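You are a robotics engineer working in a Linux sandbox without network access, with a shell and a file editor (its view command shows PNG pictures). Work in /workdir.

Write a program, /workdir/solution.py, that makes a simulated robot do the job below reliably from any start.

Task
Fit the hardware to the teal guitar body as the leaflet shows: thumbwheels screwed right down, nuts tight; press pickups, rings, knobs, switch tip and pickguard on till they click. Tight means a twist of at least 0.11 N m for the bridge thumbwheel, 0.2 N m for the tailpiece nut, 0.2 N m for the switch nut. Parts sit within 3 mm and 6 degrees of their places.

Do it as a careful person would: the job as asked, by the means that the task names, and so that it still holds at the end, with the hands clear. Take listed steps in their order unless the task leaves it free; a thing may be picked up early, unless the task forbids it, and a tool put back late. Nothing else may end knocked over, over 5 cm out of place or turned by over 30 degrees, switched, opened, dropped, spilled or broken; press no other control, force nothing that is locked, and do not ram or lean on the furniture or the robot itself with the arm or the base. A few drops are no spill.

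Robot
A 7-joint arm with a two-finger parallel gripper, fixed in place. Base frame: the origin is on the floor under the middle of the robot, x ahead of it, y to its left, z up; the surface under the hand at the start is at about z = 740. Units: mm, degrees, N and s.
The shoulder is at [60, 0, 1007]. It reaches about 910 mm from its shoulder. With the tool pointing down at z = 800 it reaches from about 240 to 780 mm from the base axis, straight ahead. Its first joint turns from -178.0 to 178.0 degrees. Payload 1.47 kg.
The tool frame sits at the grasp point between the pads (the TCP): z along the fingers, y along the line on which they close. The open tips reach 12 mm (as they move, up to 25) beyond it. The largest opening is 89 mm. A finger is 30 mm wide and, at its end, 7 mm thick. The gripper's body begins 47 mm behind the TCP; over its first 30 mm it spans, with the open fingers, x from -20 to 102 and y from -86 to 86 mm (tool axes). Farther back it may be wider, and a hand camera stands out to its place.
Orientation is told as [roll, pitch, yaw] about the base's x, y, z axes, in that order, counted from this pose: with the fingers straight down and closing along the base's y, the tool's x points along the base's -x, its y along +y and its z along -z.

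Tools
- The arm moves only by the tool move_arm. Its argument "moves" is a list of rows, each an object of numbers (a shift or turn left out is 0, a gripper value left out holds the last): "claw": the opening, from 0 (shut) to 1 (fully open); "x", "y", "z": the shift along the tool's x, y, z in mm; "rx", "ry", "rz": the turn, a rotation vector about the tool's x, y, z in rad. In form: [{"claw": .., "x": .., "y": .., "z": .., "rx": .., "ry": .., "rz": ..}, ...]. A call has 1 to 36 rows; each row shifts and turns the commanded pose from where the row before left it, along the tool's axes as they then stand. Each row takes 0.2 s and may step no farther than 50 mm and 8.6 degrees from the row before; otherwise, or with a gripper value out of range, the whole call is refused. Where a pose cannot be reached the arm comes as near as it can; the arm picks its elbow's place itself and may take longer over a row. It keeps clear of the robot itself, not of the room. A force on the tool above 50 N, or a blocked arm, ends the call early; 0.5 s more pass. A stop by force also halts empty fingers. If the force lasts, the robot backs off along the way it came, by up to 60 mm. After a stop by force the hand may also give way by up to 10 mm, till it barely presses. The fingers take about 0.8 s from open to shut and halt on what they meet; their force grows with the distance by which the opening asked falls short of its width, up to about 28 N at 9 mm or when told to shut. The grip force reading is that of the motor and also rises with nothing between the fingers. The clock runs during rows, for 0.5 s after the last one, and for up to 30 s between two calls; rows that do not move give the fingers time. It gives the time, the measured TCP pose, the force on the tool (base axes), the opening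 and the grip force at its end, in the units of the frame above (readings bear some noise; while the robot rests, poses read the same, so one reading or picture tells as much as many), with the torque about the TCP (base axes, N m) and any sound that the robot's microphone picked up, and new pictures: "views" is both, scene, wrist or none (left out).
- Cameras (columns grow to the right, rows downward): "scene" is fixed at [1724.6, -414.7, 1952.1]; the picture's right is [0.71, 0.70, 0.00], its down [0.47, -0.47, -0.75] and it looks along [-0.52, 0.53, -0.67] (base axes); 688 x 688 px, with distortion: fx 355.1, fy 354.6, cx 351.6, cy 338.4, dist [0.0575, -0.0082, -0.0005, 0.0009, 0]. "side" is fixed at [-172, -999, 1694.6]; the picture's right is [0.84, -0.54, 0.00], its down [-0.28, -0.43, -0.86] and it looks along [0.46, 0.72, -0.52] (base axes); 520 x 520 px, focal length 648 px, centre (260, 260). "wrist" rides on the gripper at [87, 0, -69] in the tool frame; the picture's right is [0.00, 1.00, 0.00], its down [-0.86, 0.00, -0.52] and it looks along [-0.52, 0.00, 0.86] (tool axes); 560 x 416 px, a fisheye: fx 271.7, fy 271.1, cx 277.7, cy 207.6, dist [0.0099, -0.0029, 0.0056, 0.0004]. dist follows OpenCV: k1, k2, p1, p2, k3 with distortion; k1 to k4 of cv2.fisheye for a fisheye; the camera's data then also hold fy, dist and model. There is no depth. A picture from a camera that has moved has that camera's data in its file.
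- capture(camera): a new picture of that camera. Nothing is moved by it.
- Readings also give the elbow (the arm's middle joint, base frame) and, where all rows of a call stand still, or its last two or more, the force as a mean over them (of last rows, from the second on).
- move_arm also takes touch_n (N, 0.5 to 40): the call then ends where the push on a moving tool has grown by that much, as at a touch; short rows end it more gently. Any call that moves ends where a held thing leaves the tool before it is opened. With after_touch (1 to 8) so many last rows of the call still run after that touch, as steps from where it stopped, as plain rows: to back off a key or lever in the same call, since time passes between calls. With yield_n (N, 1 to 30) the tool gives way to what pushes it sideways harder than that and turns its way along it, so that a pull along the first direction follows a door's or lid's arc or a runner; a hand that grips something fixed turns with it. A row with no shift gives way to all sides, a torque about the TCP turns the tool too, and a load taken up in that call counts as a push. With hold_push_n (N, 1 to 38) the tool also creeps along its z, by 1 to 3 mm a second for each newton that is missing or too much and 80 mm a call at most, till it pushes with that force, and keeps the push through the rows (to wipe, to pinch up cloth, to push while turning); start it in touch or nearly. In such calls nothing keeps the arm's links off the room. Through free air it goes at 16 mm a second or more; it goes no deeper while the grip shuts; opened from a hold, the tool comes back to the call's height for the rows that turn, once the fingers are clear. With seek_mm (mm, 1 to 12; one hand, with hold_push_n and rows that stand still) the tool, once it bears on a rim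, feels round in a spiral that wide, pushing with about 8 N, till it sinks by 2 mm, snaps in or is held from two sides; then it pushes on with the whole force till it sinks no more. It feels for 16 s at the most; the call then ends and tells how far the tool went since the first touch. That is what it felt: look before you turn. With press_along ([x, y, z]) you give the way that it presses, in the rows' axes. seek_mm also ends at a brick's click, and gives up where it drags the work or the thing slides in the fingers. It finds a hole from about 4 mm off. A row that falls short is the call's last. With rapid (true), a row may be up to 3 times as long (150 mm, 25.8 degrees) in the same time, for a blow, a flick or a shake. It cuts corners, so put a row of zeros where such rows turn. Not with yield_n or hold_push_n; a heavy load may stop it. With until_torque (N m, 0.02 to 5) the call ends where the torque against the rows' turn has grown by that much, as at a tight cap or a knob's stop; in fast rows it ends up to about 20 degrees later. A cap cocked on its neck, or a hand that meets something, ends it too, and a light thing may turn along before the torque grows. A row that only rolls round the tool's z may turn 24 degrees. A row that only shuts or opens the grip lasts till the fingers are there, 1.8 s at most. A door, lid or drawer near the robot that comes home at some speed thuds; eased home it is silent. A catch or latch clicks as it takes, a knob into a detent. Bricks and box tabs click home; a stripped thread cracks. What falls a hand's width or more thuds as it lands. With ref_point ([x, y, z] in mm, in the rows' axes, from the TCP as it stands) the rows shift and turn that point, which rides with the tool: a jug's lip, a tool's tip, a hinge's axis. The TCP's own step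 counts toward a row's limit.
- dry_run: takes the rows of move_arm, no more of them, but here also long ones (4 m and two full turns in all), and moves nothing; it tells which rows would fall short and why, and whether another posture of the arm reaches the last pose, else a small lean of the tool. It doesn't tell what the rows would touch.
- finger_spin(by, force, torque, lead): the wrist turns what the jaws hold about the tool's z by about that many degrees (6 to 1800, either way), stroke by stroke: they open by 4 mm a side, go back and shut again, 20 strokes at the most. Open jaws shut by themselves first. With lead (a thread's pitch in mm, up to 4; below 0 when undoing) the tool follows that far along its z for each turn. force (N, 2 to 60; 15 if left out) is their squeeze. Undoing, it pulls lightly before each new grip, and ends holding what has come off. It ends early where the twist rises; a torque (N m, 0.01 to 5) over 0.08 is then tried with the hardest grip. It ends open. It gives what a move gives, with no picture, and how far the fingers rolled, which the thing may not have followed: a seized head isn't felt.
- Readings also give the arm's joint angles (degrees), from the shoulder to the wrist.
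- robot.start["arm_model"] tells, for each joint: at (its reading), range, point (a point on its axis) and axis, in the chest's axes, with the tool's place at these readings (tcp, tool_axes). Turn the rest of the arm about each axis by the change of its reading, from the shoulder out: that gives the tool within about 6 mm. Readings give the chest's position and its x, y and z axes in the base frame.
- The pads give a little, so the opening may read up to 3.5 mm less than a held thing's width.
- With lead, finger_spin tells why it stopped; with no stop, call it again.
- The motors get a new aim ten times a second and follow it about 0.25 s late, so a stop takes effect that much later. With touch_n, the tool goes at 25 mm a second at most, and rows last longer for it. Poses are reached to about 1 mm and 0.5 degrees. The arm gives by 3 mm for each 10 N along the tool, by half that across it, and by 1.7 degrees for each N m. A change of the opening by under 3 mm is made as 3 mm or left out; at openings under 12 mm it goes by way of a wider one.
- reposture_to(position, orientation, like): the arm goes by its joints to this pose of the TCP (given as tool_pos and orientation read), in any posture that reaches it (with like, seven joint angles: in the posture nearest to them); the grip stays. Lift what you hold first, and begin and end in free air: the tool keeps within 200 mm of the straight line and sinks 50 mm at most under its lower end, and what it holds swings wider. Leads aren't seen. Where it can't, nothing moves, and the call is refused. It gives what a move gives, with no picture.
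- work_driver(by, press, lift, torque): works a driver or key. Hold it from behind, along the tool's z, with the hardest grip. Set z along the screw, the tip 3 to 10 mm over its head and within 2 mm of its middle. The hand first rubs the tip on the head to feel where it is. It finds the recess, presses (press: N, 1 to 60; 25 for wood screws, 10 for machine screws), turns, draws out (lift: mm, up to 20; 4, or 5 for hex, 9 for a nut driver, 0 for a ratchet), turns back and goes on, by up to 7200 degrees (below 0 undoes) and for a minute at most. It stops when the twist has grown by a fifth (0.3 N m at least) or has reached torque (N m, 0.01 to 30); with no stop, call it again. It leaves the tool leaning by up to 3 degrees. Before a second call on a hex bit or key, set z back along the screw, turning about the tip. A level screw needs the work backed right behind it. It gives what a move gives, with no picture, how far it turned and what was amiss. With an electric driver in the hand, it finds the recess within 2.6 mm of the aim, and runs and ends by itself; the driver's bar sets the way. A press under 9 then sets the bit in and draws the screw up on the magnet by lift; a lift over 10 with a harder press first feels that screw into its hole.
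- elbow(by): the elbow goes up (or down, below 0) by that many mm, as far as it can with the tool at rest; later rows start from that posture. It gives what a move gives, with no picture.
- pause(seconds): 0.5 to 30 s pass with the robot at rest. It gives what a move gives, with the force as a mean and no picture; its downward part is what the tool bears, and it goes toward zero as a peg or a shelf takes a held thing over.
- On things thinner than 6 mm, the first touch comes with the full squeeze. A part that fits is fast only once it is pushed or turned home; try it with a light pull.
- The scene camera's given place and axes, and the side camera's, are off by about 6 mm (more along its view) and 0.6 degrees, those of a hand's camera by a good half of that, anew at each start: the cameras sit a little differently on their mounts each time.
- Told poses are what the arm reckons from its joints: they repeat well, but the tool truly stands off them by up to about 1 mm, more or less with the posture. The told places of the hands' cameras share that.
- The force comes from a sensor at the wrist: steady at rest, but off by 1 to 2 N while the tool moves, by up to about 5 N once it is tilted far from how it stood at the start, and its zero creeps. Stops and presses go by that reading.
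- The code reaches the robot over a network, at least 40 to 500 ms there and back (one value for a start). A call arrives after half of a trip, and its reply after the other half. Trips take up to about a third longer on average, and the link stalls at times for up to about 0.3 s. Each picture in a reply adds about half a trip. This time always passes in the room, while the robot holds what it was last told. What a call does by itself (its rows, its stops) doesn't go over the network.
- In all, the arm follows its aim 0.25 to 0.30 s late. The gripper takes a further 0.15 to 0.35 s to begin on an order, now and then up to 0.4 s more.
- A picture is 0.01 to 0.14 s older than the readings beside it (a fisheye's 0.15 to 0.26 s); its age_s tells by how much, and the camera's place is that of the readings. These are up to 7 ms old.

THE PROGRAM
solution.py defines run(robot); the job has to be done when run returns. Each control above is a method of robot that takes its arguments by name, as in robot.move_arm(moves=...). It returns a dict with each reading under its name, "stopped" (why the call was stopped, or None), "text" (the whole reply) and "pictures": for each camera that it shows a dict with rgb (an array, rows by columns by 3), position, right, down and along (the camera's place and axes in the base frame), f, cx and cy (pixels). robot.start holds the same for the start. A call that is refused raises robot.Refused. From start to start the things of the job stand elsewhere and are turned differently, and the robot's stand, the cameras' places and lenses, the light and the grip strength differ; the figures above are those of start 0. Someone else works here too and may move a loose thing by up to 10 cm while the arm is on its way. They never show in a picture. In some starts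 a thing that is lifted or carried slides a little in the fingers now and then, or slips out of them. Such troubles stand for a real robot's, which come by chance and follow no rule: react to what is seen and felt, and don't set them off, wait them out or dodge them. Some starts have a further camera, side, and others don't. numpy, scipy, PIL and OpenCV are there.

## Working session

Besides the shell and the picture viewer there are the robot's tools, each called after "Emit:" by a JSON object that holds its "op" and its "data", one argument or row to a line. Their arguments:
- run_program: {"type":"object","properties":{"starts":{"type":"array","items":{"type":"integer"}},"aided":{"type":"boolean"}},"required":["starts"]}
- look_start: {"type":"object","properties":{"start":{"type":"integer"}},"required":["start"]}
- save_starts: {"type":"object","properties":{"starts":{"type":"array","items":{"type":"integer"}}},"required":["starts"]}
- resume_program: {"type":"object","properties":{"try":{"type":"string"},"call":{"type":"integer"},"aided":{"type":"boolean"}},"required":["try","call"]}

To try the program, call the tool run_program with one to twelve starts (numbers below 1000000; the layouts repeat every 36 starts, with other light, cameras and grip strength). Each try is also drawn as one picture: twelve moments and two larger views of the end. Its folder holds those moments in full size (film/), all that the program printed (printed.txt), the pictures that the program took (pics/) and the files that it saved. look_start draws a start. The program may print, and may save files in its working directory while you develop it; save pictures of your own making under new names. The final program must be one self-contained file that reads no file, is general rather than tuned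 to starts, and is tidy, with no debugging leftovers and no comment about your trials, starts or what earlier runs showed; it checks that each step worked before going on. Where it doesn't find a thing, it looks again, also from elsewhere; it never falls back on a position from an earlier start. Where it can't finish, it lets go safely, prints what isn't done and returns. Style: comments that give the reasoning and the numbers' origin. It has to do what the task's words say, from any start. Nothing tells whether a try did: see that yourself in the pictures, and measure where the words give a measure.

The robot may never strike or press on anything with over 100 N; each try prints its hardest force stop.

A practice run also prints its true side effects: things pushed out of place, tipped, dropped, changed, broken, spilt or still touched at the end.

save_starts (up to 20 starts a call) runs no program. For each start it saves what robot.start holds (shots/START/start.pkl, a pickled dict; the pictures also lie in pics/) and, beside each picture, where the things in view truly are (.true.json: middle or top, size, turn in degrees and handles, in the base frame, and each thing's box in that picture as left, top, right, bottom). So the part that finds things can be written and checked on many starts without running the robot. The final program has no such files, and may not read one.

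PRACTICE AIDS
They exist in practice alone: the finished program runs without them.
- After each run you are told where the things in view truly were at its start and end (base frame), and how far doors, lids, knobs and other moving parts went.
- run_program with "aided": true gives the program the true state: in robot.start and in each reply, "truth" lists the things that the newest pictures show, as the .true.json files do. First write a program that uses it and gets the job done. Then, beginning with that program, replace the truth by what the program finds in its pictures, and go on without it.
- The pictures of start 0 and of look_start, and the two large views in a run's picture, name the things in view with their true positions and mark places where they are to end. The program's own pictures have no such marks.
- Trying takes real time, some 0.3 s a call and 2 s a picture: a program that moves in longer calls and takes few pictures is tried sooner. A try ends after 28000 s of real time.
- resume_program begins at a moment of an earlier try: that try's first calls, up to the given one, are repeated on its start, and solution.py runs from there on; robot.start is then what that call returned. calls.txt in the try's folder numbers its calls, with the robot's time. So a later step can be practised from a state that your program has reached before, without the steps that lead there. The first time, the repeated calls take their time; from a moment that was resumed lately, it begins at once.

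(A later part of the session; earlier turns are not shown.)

```bash
cd /workdir; cat dev/p9_job.py
```

```text
from p8_scene import *

# A place on the body. z: height of the part's underside when it is home; on: that height once it is on its post or
# in its cavity, before any screwing or pressing; entry: the highest that it can catch on the way down.
Seat = collections.namedtuple("Seat", "kind at yaws z on entry how")
ANY, BOTH = range(0, 360, 30), (0, 180)
STEPS = ([Seat("thumbwheel", at, ANY, 3, 6.3, 22, "screw") for at in POSTS]
         + [Seat("tailpiece", (0, 123), BOTH, 2.5, 2.5, 22, "lay"), Seat("bridge", (0, 73), BOTH, 11, 11, 22, "lay")]
         + [Seat("tailpiece nut", at, ANY, 9.5, 17, 22, "screw") for at in STUDS]
         + [Seat(kind + " pickup", (0, y), BOTH, -11.7, -10.3, 0, "press")
            for kind, (y, _) in zip(("bridge", "middle", "neck"), CAVITIES)]
         + [Seat("ring", (0, y), BOTH, 0.5, 2, 15.3, "press") for y, _ in CAVITIES[::2]]
         + [Seat("control plate", (-94, 49), (90,), 0, 0, 26, "lay"), Seat("switch nut", SWITCH, ANY, 3, 9, 26, "screw")]
         + [Seat("knob", at, ANY, 5.7, 8, 17.5, "press") for at in POTS]
         + [Seat("switch tip", SWITCH, ANY, 17.5, 23, 26, "press"), Seat("pickguard", (-79, -93), (90,), 8.8, 10, 21, "press")])
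# The twist asked for (N m), and the height of the fingertips while they turn: clear of the body, plate or tailpiece.
SCREWS = {"thumbwheel": (0.11, 3.0), "tailpiece nut": (0.2, 19.8), "switch nut": (0.2, 4.8)}


def seat_pose(seat, z, yaw=None):
    return pose((*seat.at, z), turn(Z, seat.yaws[0] if yaw is None else yaw))


class Job:
    attempts = 12

    def __init__(self, robot):
        self.arm = Arm(robot)
        self.scene = Scene(self.arm)
        self.kind = self.grasp = self.H = None   # the part in hand, the grasp, and the part's pose in the tool frame
        self.source = None                       # the tool's pose when it took that part
        self.brought = False                     # whether the part may be on its seat by now
        self.looks = 0

    def reachable(self, T):
        """Whether the arm gets to a tool pose, and back from it, well inside its joints' ranges."""
        q = None
        for near in (T, T @ pose(-25 * Z), shifted(T, 30 * Z)):
            q = self.arm.posture(near, q)
            if q is None or abs(q[6]) > 165 or abs(q[4]) > 120 or not 15 < q[3] < 168:
                return False
        return True

    def plan(self, part, targets, leans, least_bite):
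        """The best grasp that suits both the part as it lies and one of the targets, which are (pose, extra cost)."""
        P, best, most = part.T, None, 30.0
        here, there = self.scene.obstacles(middle(part), part), self.scene.obstacles(targets[0][0][:3, 3], part)
        options = [(min(g.slant(P, D) + extra for D, extra in targets), g) for g in grasps(part.kind, P, leans)]
        for least, g in sorted(options, key=lambda option: option[0]):
            if least + 0.4 >= most:
                break
            # The fingers open by 8 mm more than the part's width, or by 4 where room is short.
            wide, narrow = g.room(P, here, 8), g.room(P, here, 4)
            (_, bite, _), (_, tight_bite, _) = g.best(wide, 8), g.best(narrow, 4)
            room, play = (wide, 8) if bite > min(tight_bite - 0.5, 5) else (narrow, 4)
            h, bite, cost = g.best(room, play)
            if bite < least_bite or least + cost >= most or not self.reachable(P @ h.G @ pose((0, 0, -8))):
                continue
            for D, extra in targets:
                if g.slant(P, D) + extra + cost < most:
                    h, bite, both = g.best(np.minimum(room, g.room(D, there, 4)), play)
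                    total = g.slant(P, D) + extra + both
                    if bite >= least_bite and total < most and self.reachable(D @ h.G) and self.reachable(P @ h.G):
                        best, most = (h, D), total - 0.02
        if best:  # dev
            note("plan", part.kind, most, best[0].holds()[0], best[0].play, P @ best[0].G, best[1] @ best[0].G)
        return best

    def wanted(self):
        return collections.Counter(seat.kind for seat in STEPS) - collections.Counter(kind for kind, _ in self.scene.fitted)

    def locate(self, kind):
        """A loose part of this kind, seen from close by; looks over the bench again when it isn't where it was."""
        scene = self.scene
        for attempt in range(4):
            if attempt or scene.stale:
                scene.survey(self.wanted(), self.looks)
                self.looks += 1
            # One that lies on the body goes first, since it is in the way there.
            for part in sorted((p for p in scene.loose if p.kind == kind), key=lambda p: middle(p)[2] < TOP - 10 or p.quality < SURE):
                scene.loose = [p for p in scene.loose if p is not part]
                found = scene.close_look(part)
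                if found:
                    scene.loose.insert(0, found)
                    return found
        raise Lost(f"no loose {kind} is found")

    def pick(self, part, grasp):
        arm, kind, T = self.arm, part.kind, part.T @ grasp.G
        arm.grip(grasp.width + grasp.play)
        arm.travel(T @ pose(-25 * Z))
        pic = arm.look()
        still = fit([pic], SHAPES[kind], part.T, (4, 3, 2, 2), (1, 1, 0.5, 2, 2, 2))
        note("still", inv(part.T) @ still.T, still.quality)
        if still.quality < 0.45 * part.quality:
            raise Trouble(f"the {kind} is no longer where it was")
        arm.settle(T @ pose(-25 * Z))
        short = arm.feel(T)
        floor = grasp.room(shifted(part.T, -2 * Z), self.scene.obstacles(middle(part), part), grasp.play)[len(SIDES) // 2] < 0
        if grasp.holds()[0] < 4.5 and short < 1.5 and floor:
            # A shallow hold on a floor needs the last millimetre: the tips go down till they touch.
            arm.feel(shifted(T, -2 * Z), step=1, force=2)
            arm.shift(0.3 * Z)
        planned, grasp = grasp, Grasp(inv(part.T) @ arm.T, grasp.width, grasp.faces, play=grasp.play)
        note("down", short, grasp.holds()[0], arm.force)
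        if short > 2 and grasp.holds()[0] < min(0.6 * planned.holds()[0], 4):
            self.scene.bumps.append((fingertips(round(arm.width)), arm.T))
            raise Trouble(f"the fingers don't get round the {kind}")
        arm.grip(0)
        note("gripped", arm.width)
        if not -3.5 < arm.width - grasp.width < 2.5:
            arm.grip(grasp.width + grasp.play)
            raise Trouble(f"the fingers didn't close on the {kind}'s sides")
        self.scene.loose = [p for p in self.scene.loose if p is not part]
        self.kind, self.grasp, self.source, arm.held, arm.clicked = kind, grasp, arm.T, arm.width, False
        # The pads draw the part into their middle and square to their faces.
        H = inv(grasp.G)
        self.take_up(shifted(H, -apply(H, grasp.faces.mean((0, 1)))[1] * Y))
        if arm.feel(shifted(arm.T, 25 * Z), step=10, force=8) > 10:
            self.release(grasp.play)
            raise Stuck(f"the {kind} is stuck")

    def take_up(self, H):
        self.H, self.arm.load = H, apply(H, SHAPES[self.kind].points)

    def check_hand(self, pic):
        """Fits the held part; it can slide and turn only in the plane of the pads."""
        shape, T, axes = SHAPES[self.kind], pic.tool @ self.H, pic.tool[:3, :3]
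        found = fit([pic], shape, T, (4, 3, 2, 2), (1, 0.4, 0.4, 0.3, 0.5, 0.7), axes)
        tries = [fit([pic], shape, shifted(T, axes @ shift), (8, 6, 4, 3, 2, 2), (4, 0.4, 4, 0.3, 8, 0.7), axes)
                 for shift in ((0, 0, 0), (0, 0, 4), (4, 0, 0), (-4, 0, 0))]
        slid = max(tries, key=lambda f: f.quality)
        note("hand", self.kind, inv(T) @ found.T, found.quality, inv(T) @ slid.T, slid.quality, "TRUTH", T)
        found = slid if slid.quality > 1.3 * found.quality + 0.05 else found
        if found.quality < 0.2:
            raise Trouble(f"the {self.kind} isn't seen where the fingers took it")
        self.take_up(inv(pic.tool) @ found.T)

    def release(self, play):
        self.arm.let_go()
        self.arm.grip(self.grasp.width + play)

    def withdraw(self):
        self.arm.move(self.arm.T @ pose(-25 * Z), step=10)

    def set_down(self, T, play):
        """Lowers the held part, with the tool going to T, till it touches, and lets go."""
        arm = self.arm
        arm.travel(shifted(T, 15 * Z))
        arm.feel(shifted(T, -4 * Z), step=2, force=2)
        self.scene.loose.insert(0, Part(self.kind, arm.T @ self.H, 1, 1, 1))
        self.brought = False
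        self.release(play)
        self.withdraw()

    def regrasp(self, part):
        """Stands a part that leans, lies or can't be held well upright on the bare bench, or gets it one step nearer to that.

        Returns whether there was a way to take it.
        """
        kind, spot, shape = part.kind, self.scene.clearing(), SHAPES[part.kind]
        up = part.T[:3, :3].T @ Z
        tilt, side = angle(up, Z), unit(up * (1, 1, 0)) if abs(up[2]) < 0.995 else Y
        # Each choice lists the part's directions that may point up, with their costs. A part that is let go
        # within 12 degrees of upright settles by itself.
        choices = [[(Z, 0)] + [(turn(np.cross(Z, side), 12) @ Z, 1.5)] * (tilt > 45)]
        if tilt > 45 and kind in ROUND:
            choices.append([(turn(Z, a) @ side, 0) for a in (ANY if tilt > 160 else (0,))])
        elif tilt > 45:
            if not kind.endswith("pickup"):
                # One move turns a part by 120 degrees at most. A slim one that is set on one end past the plumb falls the rest.
                choices[0] += [(turn(Y, a) @ Z, abs(a) / 10) for a in (-70, -55, -35, 35, 55, 70)]
            if kind in ("bridge", "tailpiece"):
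                choices.append([(X, 0), (-X, 0)])
            if kind not in STILTS:
                choices.append([(Y, 0), (-Y, 0)])
        # Merely moving the part is no gain if it lies in the open already.
        moves_only = [any(top @ up > 0.97 for top, _ in choice) and tilt > 45 and np.linalg.norm(middle(part) - spot) < 70 for choice in choices]
        for least_bite, (choice, idle) in itertools.product((2.8, 1.8, 0.8), zip(choices, moves_only)):
            turns = [(turn(Z, yaw) @ align(top, Z), extra) for top, extra in choice for yaw in ANY]
            targets = [(pose(spot - (R @ shape.middle) * (1, 1, 0) + (drop - (shape.points @ R[2]).min()) * Z, R), extra + drop / 2)
                       for R, extra in turns for drop in ((0, 4) if kind in STILTS else (0,))]
            plan = not (idle and least_bite > 1) and self.plan(part, targets, range(-180, 180, 5), least_bite)
            if plan:
                self.pick(part, plan[0])
                self.set_down(plan[1] @ inv(self.H), 10)
                if choice is choices[0]:
                    T = self.scene.loose[0].T
                    self.scene.loose[0] = part._replace(T=flat(T, shape.points[(shape.points @ T[2, :3]).argmin()]))
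                return True
        return False

    def slide(self, part, least_gain):
        """Slides a part that is hemmed in to where there is more room: the shut fingers push it, or press on it and drag it.

        Returns whether there was a lane for that which gains enough room (mm).
        """
        arm, scene, centre = self.arm, self.scene, middle(part)
        corners, chart = apply(part.T, SHAPES[part.kind].points), scene.heights(part)
        level, top = corners[:, 2].min() + 3, corners[:, 2].max()
        room = np.minimum(ndimage.distance_transform_edt(chart < level) * CELL, 55)
        points, fingers = np.dstack([GRID, chart])[chart > level], Grasp(np.eye(4), 0, None)
        points = points[np.abs(points[:, :2] - centre[:2]).max(1) < 420]
        summit = corners[corners[:, 2] > top - 1.5].mean(0) - centre
        # A drag takes a part with a level top along; one that lies or leans may only roll or rock.
        doubt = 0 if abs(part.T[2, 2]) > 0.97 else 6
        best, most = None, read(room, centre) + least_gain
        for yaw, side, sense in itertools.product(range(0, 360, 15), (0, -3, 3, -6, 6), (1, -1)):
            # The camera trails or leads, whichever the wrist allows. The fingers are 30 mm wide: for a push they
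            # come down 4 mm behind the part, for a drag on its top or 9 mm ahead of that.
            R = tool_axes(yaw)
            way = sense * R[:, 0]
            reach = (corners - centre) @ way
            for z, offset, cost in ((level, (reach.min() - 19) * way, 2), (top, summit, doubt), (top, summit + 9 * way, doubt + 1)):
                start = np.r_[(centre + offset + side * R[:, 1])[:2], z + finger_reach(0)]
                for length in (0, *range(14, 300 if z == level else 100, 14)):
                    T, there = pose(start + length * way, R), centre + (length - 4 * (z == level)) * way
                    # It may step down from a tray or the plate, but not off the body or into a cavity.
                    if (not 330 < there[0] < 780 or length and not level - 13 < read(chart, there + reach.max() * way) < level
                            or fingers.room(T, points[np.abs(points[:, :2] - T[:2, 3]).max(1) < 160], 0)[len(SIDES) // 2] < 0):
                        break
                    gain = read(room, there) - length / 20 - abs(side) / 3 - cost
                    if length and gain > most and self.reachable(T) and self.reachable(pose(start, R)):
                        best, most = (pose(start, R), length * way, z == top), gain
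        note("slide", part.kind, most - read(room, centre), *(best or ()))
        if best is None:
            return False
        start, way, drag = best
        arm.grip(0)
        arm.travel(shifted(start, 25 * Z))
        if arm.feel(shifted(start, -3 * drag * Z), step=2, force=2) > 2 + 4 * drag:
            scene.bumps.append((fingertips(0), arm.T))
            raise Trouble(f"the fingers don't get at the {part.kind}")
        if drag:
            arm.shift(-1.2 * Z)   # some 4 N
        arm.feel(shifted(arm.T, way), step=4, force=6)
        moved = (arm.T[:3, 3] - start[:3, 3]) * (1, 1, 0)
        back = 0 if drag else -3.5 * unit(moved)
        scene.loose[0] = part._replace(T=shifted(part.T, moved + back))
        arm.move(shifted(arm.T, back + 0 * Z), shifted(arm.T, back + 25 * Z), step=10)
        return True

    def make_room(self, part):
        """For a part that can't be taken: slides it into the open, or moves a neighbour away, or at least shifts it."""
        scene, core = self.scene, apply(part.T, SHAPES[part.kind].core)
        if self.slide(part, 6):
            return
        for other in scene.loose[1:]:
            if other.kind not in STILTS and cdist(core, apply(other.T, SHAPES[other.kind].core)).min() < 25:
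                scene.loose = [other] + [p for p in scene.loose if p is not other]
                if self.regrasp(self.locate(other.kind)):
                    return
        scene.loose.sort(key=lambda p: p is not part)
        if not self.slide(part, -15):
            # A new look may tell the pose better, and another part of the kind may go first.
            scene.loose, scene.bumps = sorted(scene.loose, key=lambda p: p is part), []
            raise Trouble(f"the {part.kind} can't be taken as it lies")

    def fetch(self, seat):
        """Takes the part for a seat, held so that it can go on; returns the pose on the body to bring it to."""
        shape, thin = SHAPES[seat.kind], seat.kind in STILTS
        for attempt in range(6):
            part, B = self.locate(seat.kind), self.scene.B
            upright = flat(part.T, shape.middle)
            # A fit tells heights to about 2 mm, so a lesser slope is taken for none.
            level = np.abs(apply(upright, shape.points) - apply(part.T, shape.points))[:, 2].max() < 2.2
            if level:
                part = self.scene.loose[0] = part._replace(T=upright)
            if level or thin and part.T[2, 2] > 0.85:
                # A thin part may be let go a little above its place, once it is on its posts.
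                drops = range(0, 9 if seat.how == "lay" else 5, 2) if thin else (0,)
                z = seat.z if seat.how == "press" else seat.on
                targets = [(B @ seat_pose(seat, z + drop, yaw), drop / 4) for yaw in seat.yaws for drop in drops]
                plan = self.plan(part, targets, range(-55, 56, 5) if thin else (0,), 0.8 if thin else 1.5 if attempt else 2.8)
                if plan:
                    self.pick(part, plan[0])
                    return inv(B) @ plan[1]
            if not self.regrasp(part):
                self.make_room(part)
        raise Trouble(f"the {seat.kind} doesn't come to stand upright")

    def height(self):
        """Height of the held part's underside over the body."""
        return (inv(self.scene.B) @ self.arm.T @ self.H)[2, 3]

    def put_on(self, seat, D):
        """Lowers the held part onto its post or into its cavity, to the pose D on the body."""
        arm, scene = self.arm, self.scene
        goal = max(D[2, 3], seat.on)
        caught = goal + min(2.5, (seat.entry - goal) / 2)

        def tool_at(z):
            return scene.B @ shifted(D, (z - D[2, 3]) * Z) @ inv(self.H)

        planned = tool_at(seat.entry + 10)
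        arm.travel(planned)
        for _ in range(3):
            pic = arm.look()
            self.check_hand(pic)
            if not scene.follow_body([pic], [(SHAPES[seat.kind], pic.tool @ self.H)]):
                scene.find_body()
                arm.travel(tool_at(seat.entry + 10))
                continue
            if not self.reachable(tool_at(goal)) or angle(tool_at(goal)[:3, 2], planned[:3, 2]) > 25:
                break
            arm.move(tool_at(seat.entry + 10), tool_at(seat.entry + 4), step=5)
            arm.settle(tool_at(seat.entry + 4))
            arm.feel(tool_at(goal - (2 if D[2, 3] <= seat.on else 0)), step=2)
            note("touch", inv(scene.B) @ arm.T @ self.H, arm.force)
            if self.height() > caught and not arm.clicked:
                down = arm.T[:3, :3].T @ -Z
                arm.call("move_arm", moves=[{}] * 3, hold_push_n=6, seek_mm=3, press_along=down.tolist())
                note("seek", inv(scene.B) @ arm.T @ self.H, arm.force)
            if self.height() < caught or arm.clicked:
                return
            arm.shift((seat.entry + 10 - self.height()) * Z, step=5)
        raise Trouble(f"the {seat.kind} doesn't go on")

    def screw(self, seat):
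        """Spins the part down its thread and on to a twist well over the one asked for.

        Returns whether it took the whole thread's turns, at 270 degrees a millimetre or more, to get there.
        """
        arm, B, (needed, tips) = self.arm, self.scene.B, SCREWS[seat.kind]
        width = HOLDS[seat.kind][0][1]
        R = arm.T[:3, :3] if arm.held else tool_axes(180 + arm.azimuth(apply(B, (*seat.at, 0))))
        T = pose(apply(B, (*seat.at, tips + finger_reach(width))), align(R[:, 2], -B[:3, 2]) @ R)
        if arm.held:
            self.release(8)
        else:
            arm.grip(width + 8)
            arm.travel(shifted(T, 25 * Z))
        if arm.feel(T, step=2) > 3:
            raise Trouble(f"the fingers don't get round the {seat.kind}")
        arm.settle(T)
        # A call ends after about a minute, and a nut needs some 2300 degrees. Fingers that have rolled far more
        # than that are slipping, so the margin of twist is then made smaller.
        rolled = 0.0
        while rolled < 5000:
            reply = arm.call("finger_spin", by=1800, force=15, torque=needed + float(np.interp(rolled, (2800, 4200), (0.07, 0.01))), lead=0.1)
            rolled += max(abs(reply["fingers rolled"]), 100)
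            note("spin", arm.T[:3, 3] - T[:3, 3])
            # The fingers end some 10 mm wider than what they held; a bare post would resist, too.
            if arm.width < width + 4:
                arm.grip(width + 8)
                raise Trouble(f"the {seat.kind} isn't between the fingers")
            if "torque asked for" in str(reply["stopped"]):
                self.withdraw()
                return rolled > 270 * (seat.on - seat.z)
            # On a part that doesn't bite, the hand creeps up by 2 mm a call.
            arm.settle(pose(T[:3, 3], align(arm.T[:3, 2], T[:3, 2]) @ arm.T[:3, :3]))
        self.turn_down(seat, "doesn't get tight")

    def turn_down(self, seat, why):
        """Gives up a part on its seat, so that it is taken off again; one with two like faces is then tried the other way up."""
        T = self.scene.B @ seat_pose(seat, seat.z)
        self.scene.loose.insert(0, Part(seat.kind, turned_over(seat.kind, T) if seat.kind in TWO_FACED else T, 1, 1, 1))
        self.brought = False
        raise Trouble(f"the {seat.kind} {why}")

    def push(self, most):
        """Presses straight down, harder step by step, till a click; then unloads.

        The arm gives by about 0.5 mm a newton and bends outward as it does, so each step also takes back the side force.
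        """
        arm, start, rest = self.arm, self.arm.T, self.arm.force
        given = np.zeros(3)
        for _ in range(40):
            load = arm.force - rest
            if arm.clicked or load[2] > most or given[2] < -35:
                break
            step = np.r_[np.clip(0.15 * load[:2], -0.6, 0.6), -np.clip((most + 0.7 - load[2]) / 2.2, 0.4, 2)]
            given += step
            if arm.call("move_arm", moves=[dict(zip("xyz", (step @ arm.T[:3, :3]).tolist())), {}, {}])["stopped"]:
                given[:] = 0
                break
        note("push", arm.T[:3, 3] - start[:3, 3], arm.force - rest, arm.clicked)
        back = (start[:3, 3] - arm.T[:3, 3]) * (0, 0, -1) - given
        arm.call("move_arm", moves=[dict(zip("xyz", (back @ arm.T[:3, :3] / 4).tolist()))] * 4 + [{}] * 2)

    def push_top(self, seat, z, most):
        """Presses with the fingertips on a part whose underside is at the height z.

        A ring clicks only if it is pressed on both sides, so there the fingers straddle the pickup, 1 mm off it.
        """
        arm, top, width = self.arm, SHAPES[seat.kind].points[:, 2].max(), 40 * (seat.kind == "ring")
        T = self.scene.B @ pose((*seat.at, z + top + finger_reach(width)), tool_axes(180))
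        arm.travel(shifted(T, 15 * Z))
        arm.grip(width)
        arm.settle(shifted(T, 15 * Z))
        arm.feel(shifted(T, -4 * Z), step=2, force=2)
        self.push(most)
        if width:
            arm.grip(width + 6)   # under load they close on the pickup, and would pull it out
        self.withdraw()

    def press(self, seat):
        """Presses the part home: small ones first in the grip, which keeps them straight and bears some 25 N."""
        arm = self.arm
        if seat.kind in ROUND:
            self.push(44)
        self.release(4)
        self.withdraw()
        for _ in range(2):
            if not arm.clicked:
                self.push_top(seat, seat.on, 47)
        if not arm.clicked:
            self.turn_down(seat, "doesn't click")
        return True

    def lay(self, seat):
        """Lets the part down on its posts; one that has stuck on them gets a light push."""
        if self.arm.held:
            self.release(4)
            self.withdraw()
        else:
            self.push_top(seat, seat.z + 4, 8)

    def inspect(self, seat):
        """The part that is seen at a seat, or None, and how far it is above home (infinitely if it lies askew)."""
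        scene, shape = self.scene, SHAPES[seat.kind]
        pics = self.arm.orbit(apply(scene.B, (*seat.at, seat.z + shape.middle[2])))
        if not scene.follow_body(pics, [(shape, scene.B @ seat_pose(seat, seat.z))]):
            scene.find_body()
            pics = self.arm.orbit(apply(scene.B, (*seat.at, seat.z + shape.middle[2])))
        levels = np.unique(np.r_[np.arange(seat.z, seat.entry + 1, 3), seat.on, seat.entry])
        fits = [fit(pics, shape, scene.B @ seat_pose(seat, z), (4, 3, 2, 2), (3, 3, 3, 5, 5, 5), others=scene.assembly()) for z in levels]
        part = max((judge(pics, seat.kind, found) for found in fits), key=lambda p: p.merit)
        off = inv(scene.B @ seat_pose(seat, seat.z)) @ part.T
        note("inspect", seat.kind, off, part.quality, part.hue)
        if part.quality < 0.38 or part.hue < 0.3:
            return None, np.inf
        # A round part is too small for its tilt to be told; of a long one the higher end counts.
        length = 0 if seat.kind in ROUND else shape.points[:, 0].max()
        centred = np.hypot(*off[:2, 3]) + abs(off[1, 0]) * length < 3
        return part, off[2, 3] + abs(off[2, 0]) * length if centred else np.inf

    def clear_hand(self):
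        """After trouble: puts back what the hand holds, and draws the open fingers away."""
        arm = self.arm
        if arm.held:
            try:
                self.set_down(self.source, self.grasp.play)
            except Trouble as trouble:
                print(trouble)
        if arm.held:
            self.release(8)
        if arm.lowest(arm.T) < CRUISE - 15:
            self.withdraw()

    def fit_part(self, seat):
        """Works on a seat till its part is felt, heard or seen to be home."""
        scene, worked, self.brought = self.scene, False, False
        for attempt in range(self.attempts):
            try:
                self.clear_hand()
                part, above = self.inspect(seat) if self.brought else (None, np.inf)
                if above < 2 and (worked or seat.how == "press" and self.arm.clicked):
                    break
                # What is on its thread is screwed on, and what has stuck on its posts gets a push. Anything else is taken afresh.
                highest = {"screw": seat.on + 2, "lay": seat.entry - 3 if attempt % 3 else 0, "press": -np.inf}[seat.how]
                if seat.z + above >= highest:
                    scene.loose[:0] = [part] if part else []
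                    scene.stale |= self.brought and not part
                    self.brought = False
                    D = self.fetch(seat)
                    self.brought = True
                    self.put_on(seat, D)
                worked = False
                if getattr(self, seat.how)(seat):
                    break
                worked = True
            except Lost:
                raise
            except Trouble as trouble:
                print(f"{trouble}; trying again")
                note("TROUBLE", trouble)
                # A part that has slipped onto its seat may have caught there: what then resists a pull is fast.
                self.brought |= isinstance(trouble, Stuck)
                worked = isinstance(trouble, Stuck) and seat.how == "press"
                scene.stale |= isinstance(trouble, Slip) or attempt >= 2
        else:
            raise Trouble(f"the {seat.kind} doesn't get home")
        scene.fitted.append((seat.kind, seat_pose(seat, seat.z)))
        wanted, home = self.wanted(), scene.placed()[-1:]
        scene.loose, scene.bumps = [p for p in scene.loose if p.kind in wanted and not clashes(p, home)], []

    def assemble(self):
        scene = self.scene
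        if scene.B is None:
            scene.find_body()
        for seat in STEPS[len(scene.fitted):]:
            note("=====", seat.kind, self)
            self.fit_part(seat)

    def park(self):
        """Empty, open and well away from the work."""
        self.clear_hand()
        self.arm.travel(pose((400, 0, 1000), tool_axes(180)))
        self.arm.grip(WIDEST)


def run(robot):
    job = Job(robot)
    for stage in (job.assemble, job.park):
        try:
            stage()
        except Trouble as trouble:
            print(f"Stopped: {trouble}.")
    left = [seat.kind for seat in STEPS[len(job.scene.fitted):]]
    print("Not fitted: " + ", ".join(left) + "." if left else "All the hardware is fitted.")
```

```bash
cd /workdir; cat dev/p1_geom.py dev/p4_parts.py dev/p5_arm.py dev/p6_grasp.py
```

```text
import collections
import functools
import itertools

import numpy as np
import cv2
from scipy import ndimage
from scipy.linalg import block_diag
from scipy.spatial import ConvexHull
from scipy.spatial.distance import cdist
from scipy.spatial.transform import Rotation

X, Y, Z = np.eye(3)


NOTES = []  # dev


def note(*things):  # dev
    for hook in NOTES:  # dev
        hook(*things)  # dev


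def turn(axis, degrees):
    """Rotation matrix about a unit axis."""
    return cv2.Rodrigues(np.radians(degrees) * np.asarray(axis, float))[0]


def rotvec(R):
    return Rotation.from_matrix(R).as_rotvec()


def pose(p=(0, 0, 0), R=np.eye(3)):
    T = np.eye(4)
    T[:3, :3], T[:3, 3] = R, p
    return T


def inv(T):
    return pose(-T[:3, :3].T @ T[:3, 3], T[:3, :3].T)


def apply(T, points):
    return np.asarray(points, float) @ T[:3, :3].T + T[:3, 3]


def shifted(T, by):
    """The pose moved by a vector of the base frame."""
    return pose(T[:3, 3] + by, T[:3, :3])


def unit(v):
    return v / np.maximum(np.linalg.norm(v, axis=-1, keepdims=True), 1e-9)


def angle(a, b):
    return float(np.degrees(np.arccos(np.clip(unit(a) @ unit(b), -1, 1))))


def align(a, b):
    """The smallest rotation that takes direction a to direction b."""
    axis = np.cross(a, b)
    if np.linalg.norm(axis) < 1e-6:
        axis = np.cross(a, X if abs(a[0]) < 0.7 else Y)
    return turn(unit(axis), angle(a, b))


def nudged(T, step):
    """The pose shifted by step[:3] and turned about its own origin by step[3:] (rad)."""
    return pose(T[:3, 3] + step[:3], cv2.Rodrigues(np.array(step[3:6], float))[0] @ T[:3, :3])


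def gap(A, B):
    """Distance (mm) and angle (degrees) between two poses."""
    return np.linalg.norm(A[:3, 3] - B[:3, 3]), np.degrees(np.linalg.norm(rotvec(A[:3, :3].T @ B[:3, :3])))
from p3_pic import *


def disc(diameter, z, at=(0, 0), facing=1):
    """A round mark (a hole, dot or cap) on a face that looks up (1) or down (-1)."""
    return ring_of(diameter / 2, z, at, 16), facing * Z


def bores(diameter, top, places=((0, 0),), bottom=0):
    return [disc(diameter, z, at, facing) for at in places for z, facing in ((top, 1), (bottom, -1))]


def pickup(width, bevel, rows, dot):
    body = np.r_[rect(64, width - 6, 0), block(70, width, 3, 24, cut=3), rect(70 - 2 * bevel, width - 2 * bevel, 27.2, cut=3 - bevel)]
    return Shape([body], [disc(dot, 27.6, (x, y)) for x in range(-25, 26, 10) for y in rows])


POSTS = [(-37, 73), (37, 73)]
STUDS = [(-41, 123), (41, 123)]
POTS = [(-94, 117), (-94, 77), (-94, 37)]
SWITCH = (-94, -15)
SOCKETS = [(-79, -69), (-79, -117)]
CAVITIES = [(25, 39), (-32, 19), (-89, 39)]
GUARD = np.array([(-44.5, 16), (-29, 22.5), (35, 18.5), (41, 10), (41, -16.5), (36, -21), (-35.5, -20.5), (-44, 9)])

BODY = Shape(
    [rod(d, 0, h, at) for at in POSTS for d, h in ((5, 22), (10.5, 3))]
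    + [rod(d, 0, h, at) for at in STUDS for d, h in ((6, 22), (14, 2.5))]
    + [rod(d, 0, h, at) for at in POTS for d, h in ((5.7, 17.5), (8.4, 5))]
    + [rod(d, 0, h, SWITCH) for d, h in ((9, 11), (6.5, 15), (4, 26))]
    + [rod(12.7, 0, 8.3, at) for at in SOCKETS],
    [(rect(71, w, 0, (0, y)), Z) for y, w in CAVITIES] + [disc(8.5, 8.3, at) for at in SOCKETS]
    + [disc(4, -11.5, (x, y)) for x in (-16, 16) for y in (-146, -181)])

SHAPES = {
    "thumbwheel": Shape([rod(22, 0, 8)], bores(4.7, 8)),
    "tailpiece nut": Shape([rod(14, 0, 4.5), rod(25, 4.5, 13.1)], bores(5.8, 13.1)),
    "switch nut": Shape([rod(25.9, 0, 8.8)], bores(10.5, 8.8)),
    "knob": Shape([np.r_[rod(21.9, 0, 15.2), ring_of(7.3, 18.6)]], [disc(7, 0, facing=-1)]),
    "switch tip": Shape([np.r_[rod(12, 0, 16), ring_of(3.5, 20)]], [disc(6, 0, facing=-1)]),
    "tailpiece": Shape([block(104, 20, 0, 7), np.r_[block(52, 20, 7, 13), rect(45.3, 13.2, 16.3)]],
                       bores(8, 7, [(-41, 0), (41, 0)])),
    "bridge": Shape([block(88, 14.1, 0, 11)] + [block(7.8, 5.9, 11, 13, (x, 0)) for x in range(-25, 26, 10)],
                    bores(6, 11, [(-37, 0), (37, 0)])),
    "bridge pickup": pickup(38, 1.4, (-9, 9), 4.9),
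    "middle pickup": pickup(18.2, 3, (0,), 4.4),
    "neck pickup": pickup(38, 3, (-9, 9), 5.5),
    "ring": Shape([block(82.3, 5.6, 1, 8.5, (0, y)) for y in (-22.4, 22.4)]
                  + [block(5.6, 50.4, 1, 8.5, (x, 0)) for x in (-38.35, 38.35)]),
    "control plate": Shape([block(172, 32, 0, 3)], bores(10.4, 3, [(x, 0) for x in (68, 28, -12, -64)])),
    "pickguard": Shape([np.array([(x, y, z) for x, y in GUARD for z in (0, 3)])] + [rod(4.5, -7.7, 0, (x, 0)) for x in (-24, 24)],
                       [disc(4.5, 3, (x, 0)) for x in (-24, 24)]),
}
from p4_parts import *

DOWN = np.diag([-1.0, 1.0, -1.0])   # the tool's axes at orientation (0, 0, 0)
WIDEST = 89.0
HAND = np.r_[rect(122, 172, -47, (41, 0)), rect(170, 172, -80, (40, 0)), rect(110, 110, -260)]
CRUISE = 835.0


class Trouble(Exception):
    """A step that did not work."""


class Lost(Trouble):
    """A thing is not found, though it was looked for from several places."""


class Slip(Trouble):
    """The held part has left the fingers."""


class Stuck(Trouble):
    """A part doesn't come up under a light pull."""


class Refusal(Trouble):
    """The robot has refused a call."""


def tool_axes(yaw, tilt=0.0):
    """Fingers down, turned by yaw; a tilt above 0 raises the camera's side."""
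    return turn(Z, yaw) @ DOWN @ turn(Y, tilt)


class Arm:
    def __init__(self, robot):
        self.robot, self.last, self.eye = robot, robot.start, Eye()
        model, chest = robot.start["arm_model"], np.array(robot.start["chest position"])
        self.points, self.axes = np.array(model["point"]) + chest, unit(np.array(model["axis"], float))
        self.rest, self.limits = np.array(model["at"]), np.array(model["range"])
        self.rest_pose = pose(model["tcp"] + chest, Rotation.from_matrix(np.array(model["tool_axes"]).T).as_matrix())
        self.offsets = []
        self.load = np.zeros((0, 3))   # corners of the held part, in the tool frame
        self.tall = np.zeros((0, 3))   # points on things that reach above the cruising height
        self.held = 0.0                # width of the held part
        self.clicked = False

    def forward(self, q):
        R, t, points, axes = np.eye(3), np.zeros(3), [], []
        for point, axis, change in zip(self.points, self.axes, q - self.rest):
            points.append(R @ point + t), axes.append(R @ axis)
            step = turn(axis, change)
            t, R = t + R @ (point - step @ point), R @ step
        return pose(t, R) @ self.rest_pose, np.array(points), np.array(axes)

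    def posture(self, T, seed=None):
        """Elbow-up joint angles for a tool pose, or None. The wrist's roll is left for the caller to check."""
        wrist = T[:3, 3] - 247 * T[:3, 2] - self.points[1]
        if np.linalg.norm(wrist) > 790:
            return None
        if seed is None:
            q = np.array([np.degrees(np.arctan2(wrist[1], wrist[0])), 20, 0, 90, 0, 70, 0.0])
            now = self.forward(q)[0]
            now = align(now[:3, 2], T[:3, 2]) @ now[:3, :3]
            q[6] = np.degrees(np.arctan2(T[:3, 0] @ now[:, 1], T[:3, 0] @ now[:, 0]))
        else:
            q = seed.copy()
        share = np.array([1, 1, 0.3, 1, 1, 1, 1])
        for _ in range(40):
            now, points, axes = self.forward(q)
            error = np.r_[T[:3, 3] - now[:3, 3], 300 * cv2.Rodrigues(T[:3, :3] @ now[:3, :3].T)[0][:, 0]]
            if np.linalg.norm(error) < 0.2:
                if seed is None:
                    q[6] = (q[6] + 180) % 360 - 180
                return q if np.all(((q > self.limits[:, 0] + 3) & (q < self.limits[:, 1] - 3))[:6]) else None
            J = np.r_[np.cross(axes, now[:3, 3] - points).T, 300 * axes.T] * share
            step = np.degrees(share * (J.T @ np.linalg.solve(J @ J.T + 100 * np.eye(6), error)))
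            q = q + step * min(1, 15 / np.abs(step).max())
            q[3] = max(q[3], 12)
        return None

    @property
    def told(self):
        R = Rotation.from_euler("xyz", self.last["orientation"], degrees=True).as_matrix()
        return pose(self.last["tool_pos"], R @ DOWN)

    @property
    def T(self):
        """The tool's pose, in the frame that the camera's readings use."""
        return nudged(self.told, np.mean(self.offsets, 0)) if self.offsets else self.told

    @property
    def q(self):
        return np.array(self.last["joint angles"])

    @property
    def width(self):
        return self.last["grip_width"]

    @property
    def force(self):
        return np.array(self.last.get("mean force", self.last["force"]))

    def call(self, name, **arguments):
        try:
            self.last = getattr(self.robot, name)(**arguments)
        except self.robot.Refused as why:
            raise Refusal(f"{name} was refused: {why}") from why
        self.clicked |= any(line.startswith("heard") and ("snap" in line or "click" in line) for line in self.last["text"].splitlines())
        if self.held and (self.width < self.held / 2 or "left the tool" in str(self.last["stopped"])):
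            self.let_go()
            raise Slip("the part slipped out of the fingers")
        return self.last

    def let_go(self):
        self.held, self.load = 0.0, np.zeros((0, 3))

    def look(self):
        pic = Picture(self.robot.capture(camera="wrist")["pictures"]["wrist"], self.width, self.eye)
        told = self.told
        self.offsets.append(np.r_[pic.tool[:3, 3] - told[:3, 3], rotvec(pic.tool[:3, :3] @ told[:3, :3].T)])
        return pic

    def rows(self, start, end, step):
        spin, shift = rotvec(start[:3, :3].T @ end[:3, :3]), end[:3, 3] - start[:3, 3]
        count = int(max(1, np.ceil(np.linalg.norm(shift) / step), np.ceil(np.degrees(np.linalg.norm(spin)) / 8)))
        return [dict(zip(("x", "y", "z", "rx", "ry", "rz"),
                         map(float, np.r_[shift @ start[:3, :3] @ cv2.Rodrigues(spin * k / count)[0], spin] / count)))
                for k in range(count)]

    def move(self, *targets, step=40.0, still=2, **options):
        """Straight lines through the targets; returns why the call was stopped, or None."""
        rows, start = [], self.T
        for target in targets:
            rows += self.rows(start, target, step)
            start = target
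        rows += [{}] * still
        for first in range(0, len(rows), 36):
            if self.call("move_arm", moves=rows[first:first + 36], **options)["stopped"]:
                break
        return self.last["stopped"]

    def shift(self, by, **options):
        return self.move(shifted(self.T, by), **options)

    def settle(self, T):
        """Corrects the last millimetre: the readings are steadier than the moves."""
        for _ in range(3):
            if np.all(np.less(gap(T, self.T), (0.25, 0.3))):
                break
            self.move(T)

    def feel(self, T, step=5.0, force=3.0):
        """Goes to T unless something is in the way, and returns the distance that is left.

        The force wanders by 1 to 2 N on the move, so a stop counts only if it comes again at the same place.
        """
        for attempt in range(5):
            before = self.T
            if not self.move(T, step=step, touch_n=force) or (attempt and gap(before, self.T)[0] < 0.8):
                break
        return gap(T, self.T)[0]

    def grip(self, width):
        self.call("move_arm", moves=[{"claw": float(np.clip(width / WIDEST, 0, 1))}, {}, {}, {}])

    def lowest(self, T):
        """Height of the lowest corner of the hand and of what it holds."""
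        tips = rect(30, self.width + 14, finger_reach(self.width))
        return apply(T, np.r_[tips, HAND, self.load])[:, 2].min()

    def raised(self, T, floor):
        """A reachable pose over T with all of the hand above the floor; far out it lies nearer to the base."""
        rise = floor - self.lowest(T)
        if rise <= 0:
            return T
        inward = -unit((T[:3, 3] - self.points[0]) * (1, 1, 0))
        for back in range(0, 161, 20):
            high = shifted(T, rise * Z + back * inward)
            if self.posture(high) is not None:
                return high
        raise Trouble("a pose is out of reach")

    def clear(self, T):
        """Whether the hand, in any roll, keeps off the tall things."""
        x, y, z = apply(inv(T), self.tall).T
        return not np.any((z < 30) & (np.hypot(x, y) < np.where(z < -35, 135, 60)))

    def swing(self, T, direct=False):
        """Goes to T by the joints, rising first by as much as that path sags."""
        floor = CRUISE
        for _ in range(4):
            start, end = self.raised(self.T, floor), self.raised(T, floor)
            first, last = self.posture(start, self.q), self.posture(end)
            if last is None:
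                raise Trouble("a pose is out of reach")
            path = [self.forward(q)[0] for q in np.linspace(self.q if first is None else first, last, 12)]
            sag = CRUISE - min(map(self.lowest, path))
            if sag < 4:
                break
            floor += sag + 2
        if not direct and gap(start, end)[0] > 100 and not all(map(self.clear, path)):
            return False
        if gap(start, self.T)[0] > 4:
            self.move(start, still=0)
        # The robot refuses a way that bulges by over 200 mm, so a wide one may have to be gone in three legs.
        return self.reposture(end, last) or all(self.reposture(self.forward(q)[0], q) for q in np.linspace(self.q, last, 4)[1:3]) and self.reposture(end, last)

    def reposture(self, T, q):
        """Goes to T in the posture nearest to q; returns whether the robot found a way."""
        told = nudged(T, -np.mean(self.offsets, 0)) if self.offsets else T
        angles = Rotation.from_matrix(told[:3, :3] @ DOWN).as_euler("xyz", degrees=True)
        try:
            self.call("reposture_to", position=told[:3, 3].tolist(), orientation=angles.tolist(),
                      like=np.clip(q, *self.limits.T).tolist())
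        except Refusal:
            return False
        return True

    def azimuth(self, point):
        return np.degrees(np.arctan2(point[1], point[0] - self.points[0, 0]))

    def travel(self, T):
        """Up, across by the joints, and down to T; if need be by way of a pose nearer to the base."""
        if not self.swing(T):
            azimuth = self.azimuth((self.T[:3, 3] + T[:3, 3]) / 2)
            self.swing(pose(self.points[0] + turn(Z, azimuth) @ (420, 0, -70), tool_axes(azimuth + 180)), True)
            if not self.swing(T, True):
                raise Trouble("the arm finds no way to a pose")
        if self.lowest(T) > CRUISE - 15:
            if gap(T, self.T)[0] > 3:
                self.move(T)
        else:
            self.move(self.raised(T, CRUISE - 5), still=1)
            if self.feel(T, force=4) > 3 and self.last["stopped"]:
                raise Trouble("the hand met something on its way down")

    def roll(self, degrees):
        count = int(abs(degrees) // 23) + 1
        self.call("move_arm", moves=[{"rz": float(np.radians(degrees) / count)}] * count + [{}] * 2)

    def orbit(self, point, back=95.0, rolls=(-120, 0, 120)):
        """Pictures of a point from all round: only the wrist rolls, which carries the camera in a circle."""
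        azimuth = self.azimuth(point)
        rolls = sorted(rolls, reverse=bool(self.q[6] > 0))
        for lean in range(0, 61, 8):
            R = tool_axes(azimuth + 180, lean)
            T = pose(point - back * R[:, 2], R)
            T = T @ pose(-max(0, CRUISE - 10 - self.lowest(T)) / -R[2, 2] * Z)
            q = self.posture(T)
            if q is not None and q[3] > 30 and self.clear(T):
                break
        self.travel(T @ pose(R=turn(Z, rolls[0])))
        pics = []
        for change in np.diff(rolls, prepend=rolls[0]):
            self.roll(change)
            pics.append(self.look())
        return pics
from p5_arm import *

# Where the pads may bear: closing axis (None: any diameter), width, and two corners of the middle plane.
# The holds along z serve only to move a part that lies on its side.
HOLDS = {
    "thumbwheel": [(None, 22, (0, 0, 0), (0, 0, 8)), (Z, 8, (-7, -7, 4), (7, 7, 4))],
    "tailpiece nut": [(None, 25, (0, 0, 4.5), (0, 0, 13)), (Z, 13, (-5, -5, 6.5), (5, 5, 6.5))],
    "switch nut": [(None, 26, (0, 0, 0), (0, 0, 8.8)), (Z, 8.8, (-9, -9, 4.4), (9, 9, 4.4))],
    "knob": [(None, 22, (0, 0, 0), (0, 0, 15)), (Z, 18.6, (-5, -5, 9.3), (5, 5, 9.3))],
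    "switch tip": [(None, 12, (0, 0, 0), (0, 0, 16)), (Z, 20, (-2, -2, 10), (2, 2, 10))],
    "tailpiece": [(Y, 20, (-26, 0, 0), (26, 0, 13)), (Y, 20, (-52, 0, 0), (52, 0, 7)), (Z, 16.3, (-22, -6, 8.1), (22, 6, 8.1))],
    "bridge": [(Y, 14, (-44, 0, 0), (44, 0, 11)), (Z, 12.5, (-44, -7, 6.2), (44, 7, 6.2))],
    "bridge pickup": [(Y, 38, (-32, 0, 3), (32, 0, 24)), (X, 70, (0, -16, 3), (0, 16, 24))],
    "middle pickup": [(Y, 18, (-32, 0, 3), (32, 0, 24)), (X, 70, (0, -6, 3), (0, 6, 24))],
    "neck pickup": [(Y, 38, (-32, 0, 3), (32, 0, 24)), (X, 70, (0, -16, 3), (0, 16, 24))],
    "ring": [(Y, 50.3, (-41, 0, 1), (41, 0, 8.5)), (X, 82.3, (0, -25, 1), (0, 25, 8.5))],
    "control plate": [(Y, 32, (-86, 0, 0), (86, 0, 3))],
    "pickguard": [(Y, 41.5, (-29, 0, 0), (35, 0, 3))],
}
# Thin parts that lie on stilts, far out: the hand may also cant about their length, which adds reach.
STILTS = {"control plate": 8, "pickguard": 4.5}
SIDES = np.arange(-14, 14.1, 1.0)   # shifts of a grasp along the tool's x that are tried


class Grasp:
    """A way to hold a part: the tool's pose G in the part's frame, and the two faces that the pads may bear on."""

    def __init__(self, G, width, faces, handicap=0.0, play=0.0):
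        self.G, self.width, self.faces, self.handicap, self.play = G, width, faces, handicap, play

    def room(self, P, points, play):
        """For each of the SIDES, how far the hand must draw back (below 0) to clear the points, with the part at P."""
        x, y, z = apply(inv(P @ self.G), points).T
        shut, wide = self.width / 2, min(self.width + play, WIDEST) / 2
        y, tip, room = np.abs(y), max(finger_reach(2 * shut), finger_reach(2 * wide)), np.zeros(len(SIDES))
        # Fingertips, their ribs, two pairs of links, the body, and the camera and wrist, each with a margin.
        for x0, x1, y0, y1, front in ((-16, 16, shut - 0.5, wide + 8, tip + 1), (-12, 12, shut, wide + 14.5, tip - 15),
                                      (-19, 19, -1, wide + 28, tip - 33), (-23, 23, -1, wide + 44, -25),
                                      (-24, 106, -1, 88, -42), (-50, 125, -1, 88, -74)):
            near = (y > y0) & (y < y1) & (z < front) & (x > x0 + SIDES[0]) & (x < x1 + SIDES[-1])
            across = x[near] - SIDES[:, None]
            room = np.minimum(room, np.where((across > x0) & (across < x1), z[near] - front, 0).min(1, initial=0))
        return room

    def holds(self, sides=0.0, room=0.0):
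        """How deep the part reaches in between both pads, and a cost that prefers a deep, central hold."""
        x, _, z = np.moveaxis(apply(inv(self.G), self.faces), -1, 0)
        x, z = x - np.reshape(sides, (-1, 1, 1)), z - np.reshape(room, (-1, 1, 1))
        depth = np.minimum(finger_reach(self.width) - z, 15 - np.abs(x))
        bite, on = np.maximum(depth.max(2).min(1), 0.01), (depth > 0) + 1e-9
        x_on, z_on = (np.average(a, (1, 2), on) for a in (x, z))
        return bite, 6 / bite + (np.hypot(x_on - x.mean((1, 2)), z_on - z.mean((1, 2))) + 0.5 * np.abs(x_on)) / 20

    def best(self, room, play):
        """The best of the shifted and drawn back grasps, its bite and its cost."""
        bite, cost = self.holds(SIDES, room)
        k = cost.argmin()
        return Grasp(self.G @ pose((SIDES[k], 0, room[k])), self.width, self.faces, self.handicap, play), bite[k], cost[k]

    def slant(self, *poses):
        """The cost of leaning the hand, with the part at each of the poses."""
        leans = [np.degrees(np.arccos(np.clip(-P[2, :3] @ self.G[:3, 2], -1, 1))) for P in poses]
        return self.handicap + sum((lean / 40) ** 2 if lean < 77 else np.inf for lean in leans)


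def grasps(kind, P, leans):
    """All ways to turn the hand to a part that lies at P, each as deep as is of use."""
    up = P[:3, :3].T @ Z
    for number, (axis, width, low, high) in enumerate(HOLDS[kind]):
        low, high = np.array(low, float), np.array(high, float)
        lines = [np.linspace(a, b, min(int(b - a) + 1, 44 if b - a > 40 else 12)) for a, b in zip(low, high)]
        patch = np.stack(np.meshgrid(*lines), -1).reshape(-1, 3)
        if axis is None:
            level = unit(np.cross(Z, up)) if abs(up[2]) < 0.995 else X
            closings = [turn(Z, a) @ level for a in range(0, 360, 15)]
        else:
            closings = [axis, -axis]
        slides = [s for s in (0, -20, 20, -40, 40, -60, 60) if abs(s) <= high[0] - 10 or s == 0]
        for closing in (c for c in closings if abs(c @ up) < 0.6):
            faces = np.array([patch + closing * width / 2, patch - closing * width / 2])
            straight = -Z if abs(closing[2]) < 0.5 else Y
            for lean, cant in itertools.product(leans, (0, -5, 5, -10, 10, -13, 13) if kind in STILTS else (0,)):
                R = turn(X, cant) @ np.c_[np.cross(closing, straight), closing, straight] @ turn(Y, lean)
                for slide in slides if R[:, 2] @ up < -0.28 else ():
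                    middle = (low + high) / 2 + slide * X
                    near = faces[:, np.abs((patch - middle) @ R[:, 0]) < 15]
                    depth = min(((near - middle) @ R[:, 2]).max() + 2, 14)
                    yield Grasp(pose(middle + (depth - finger_reach(width)) * R[:, 2], R), width, faces, abs(cant) / 5 + number / 5)
```

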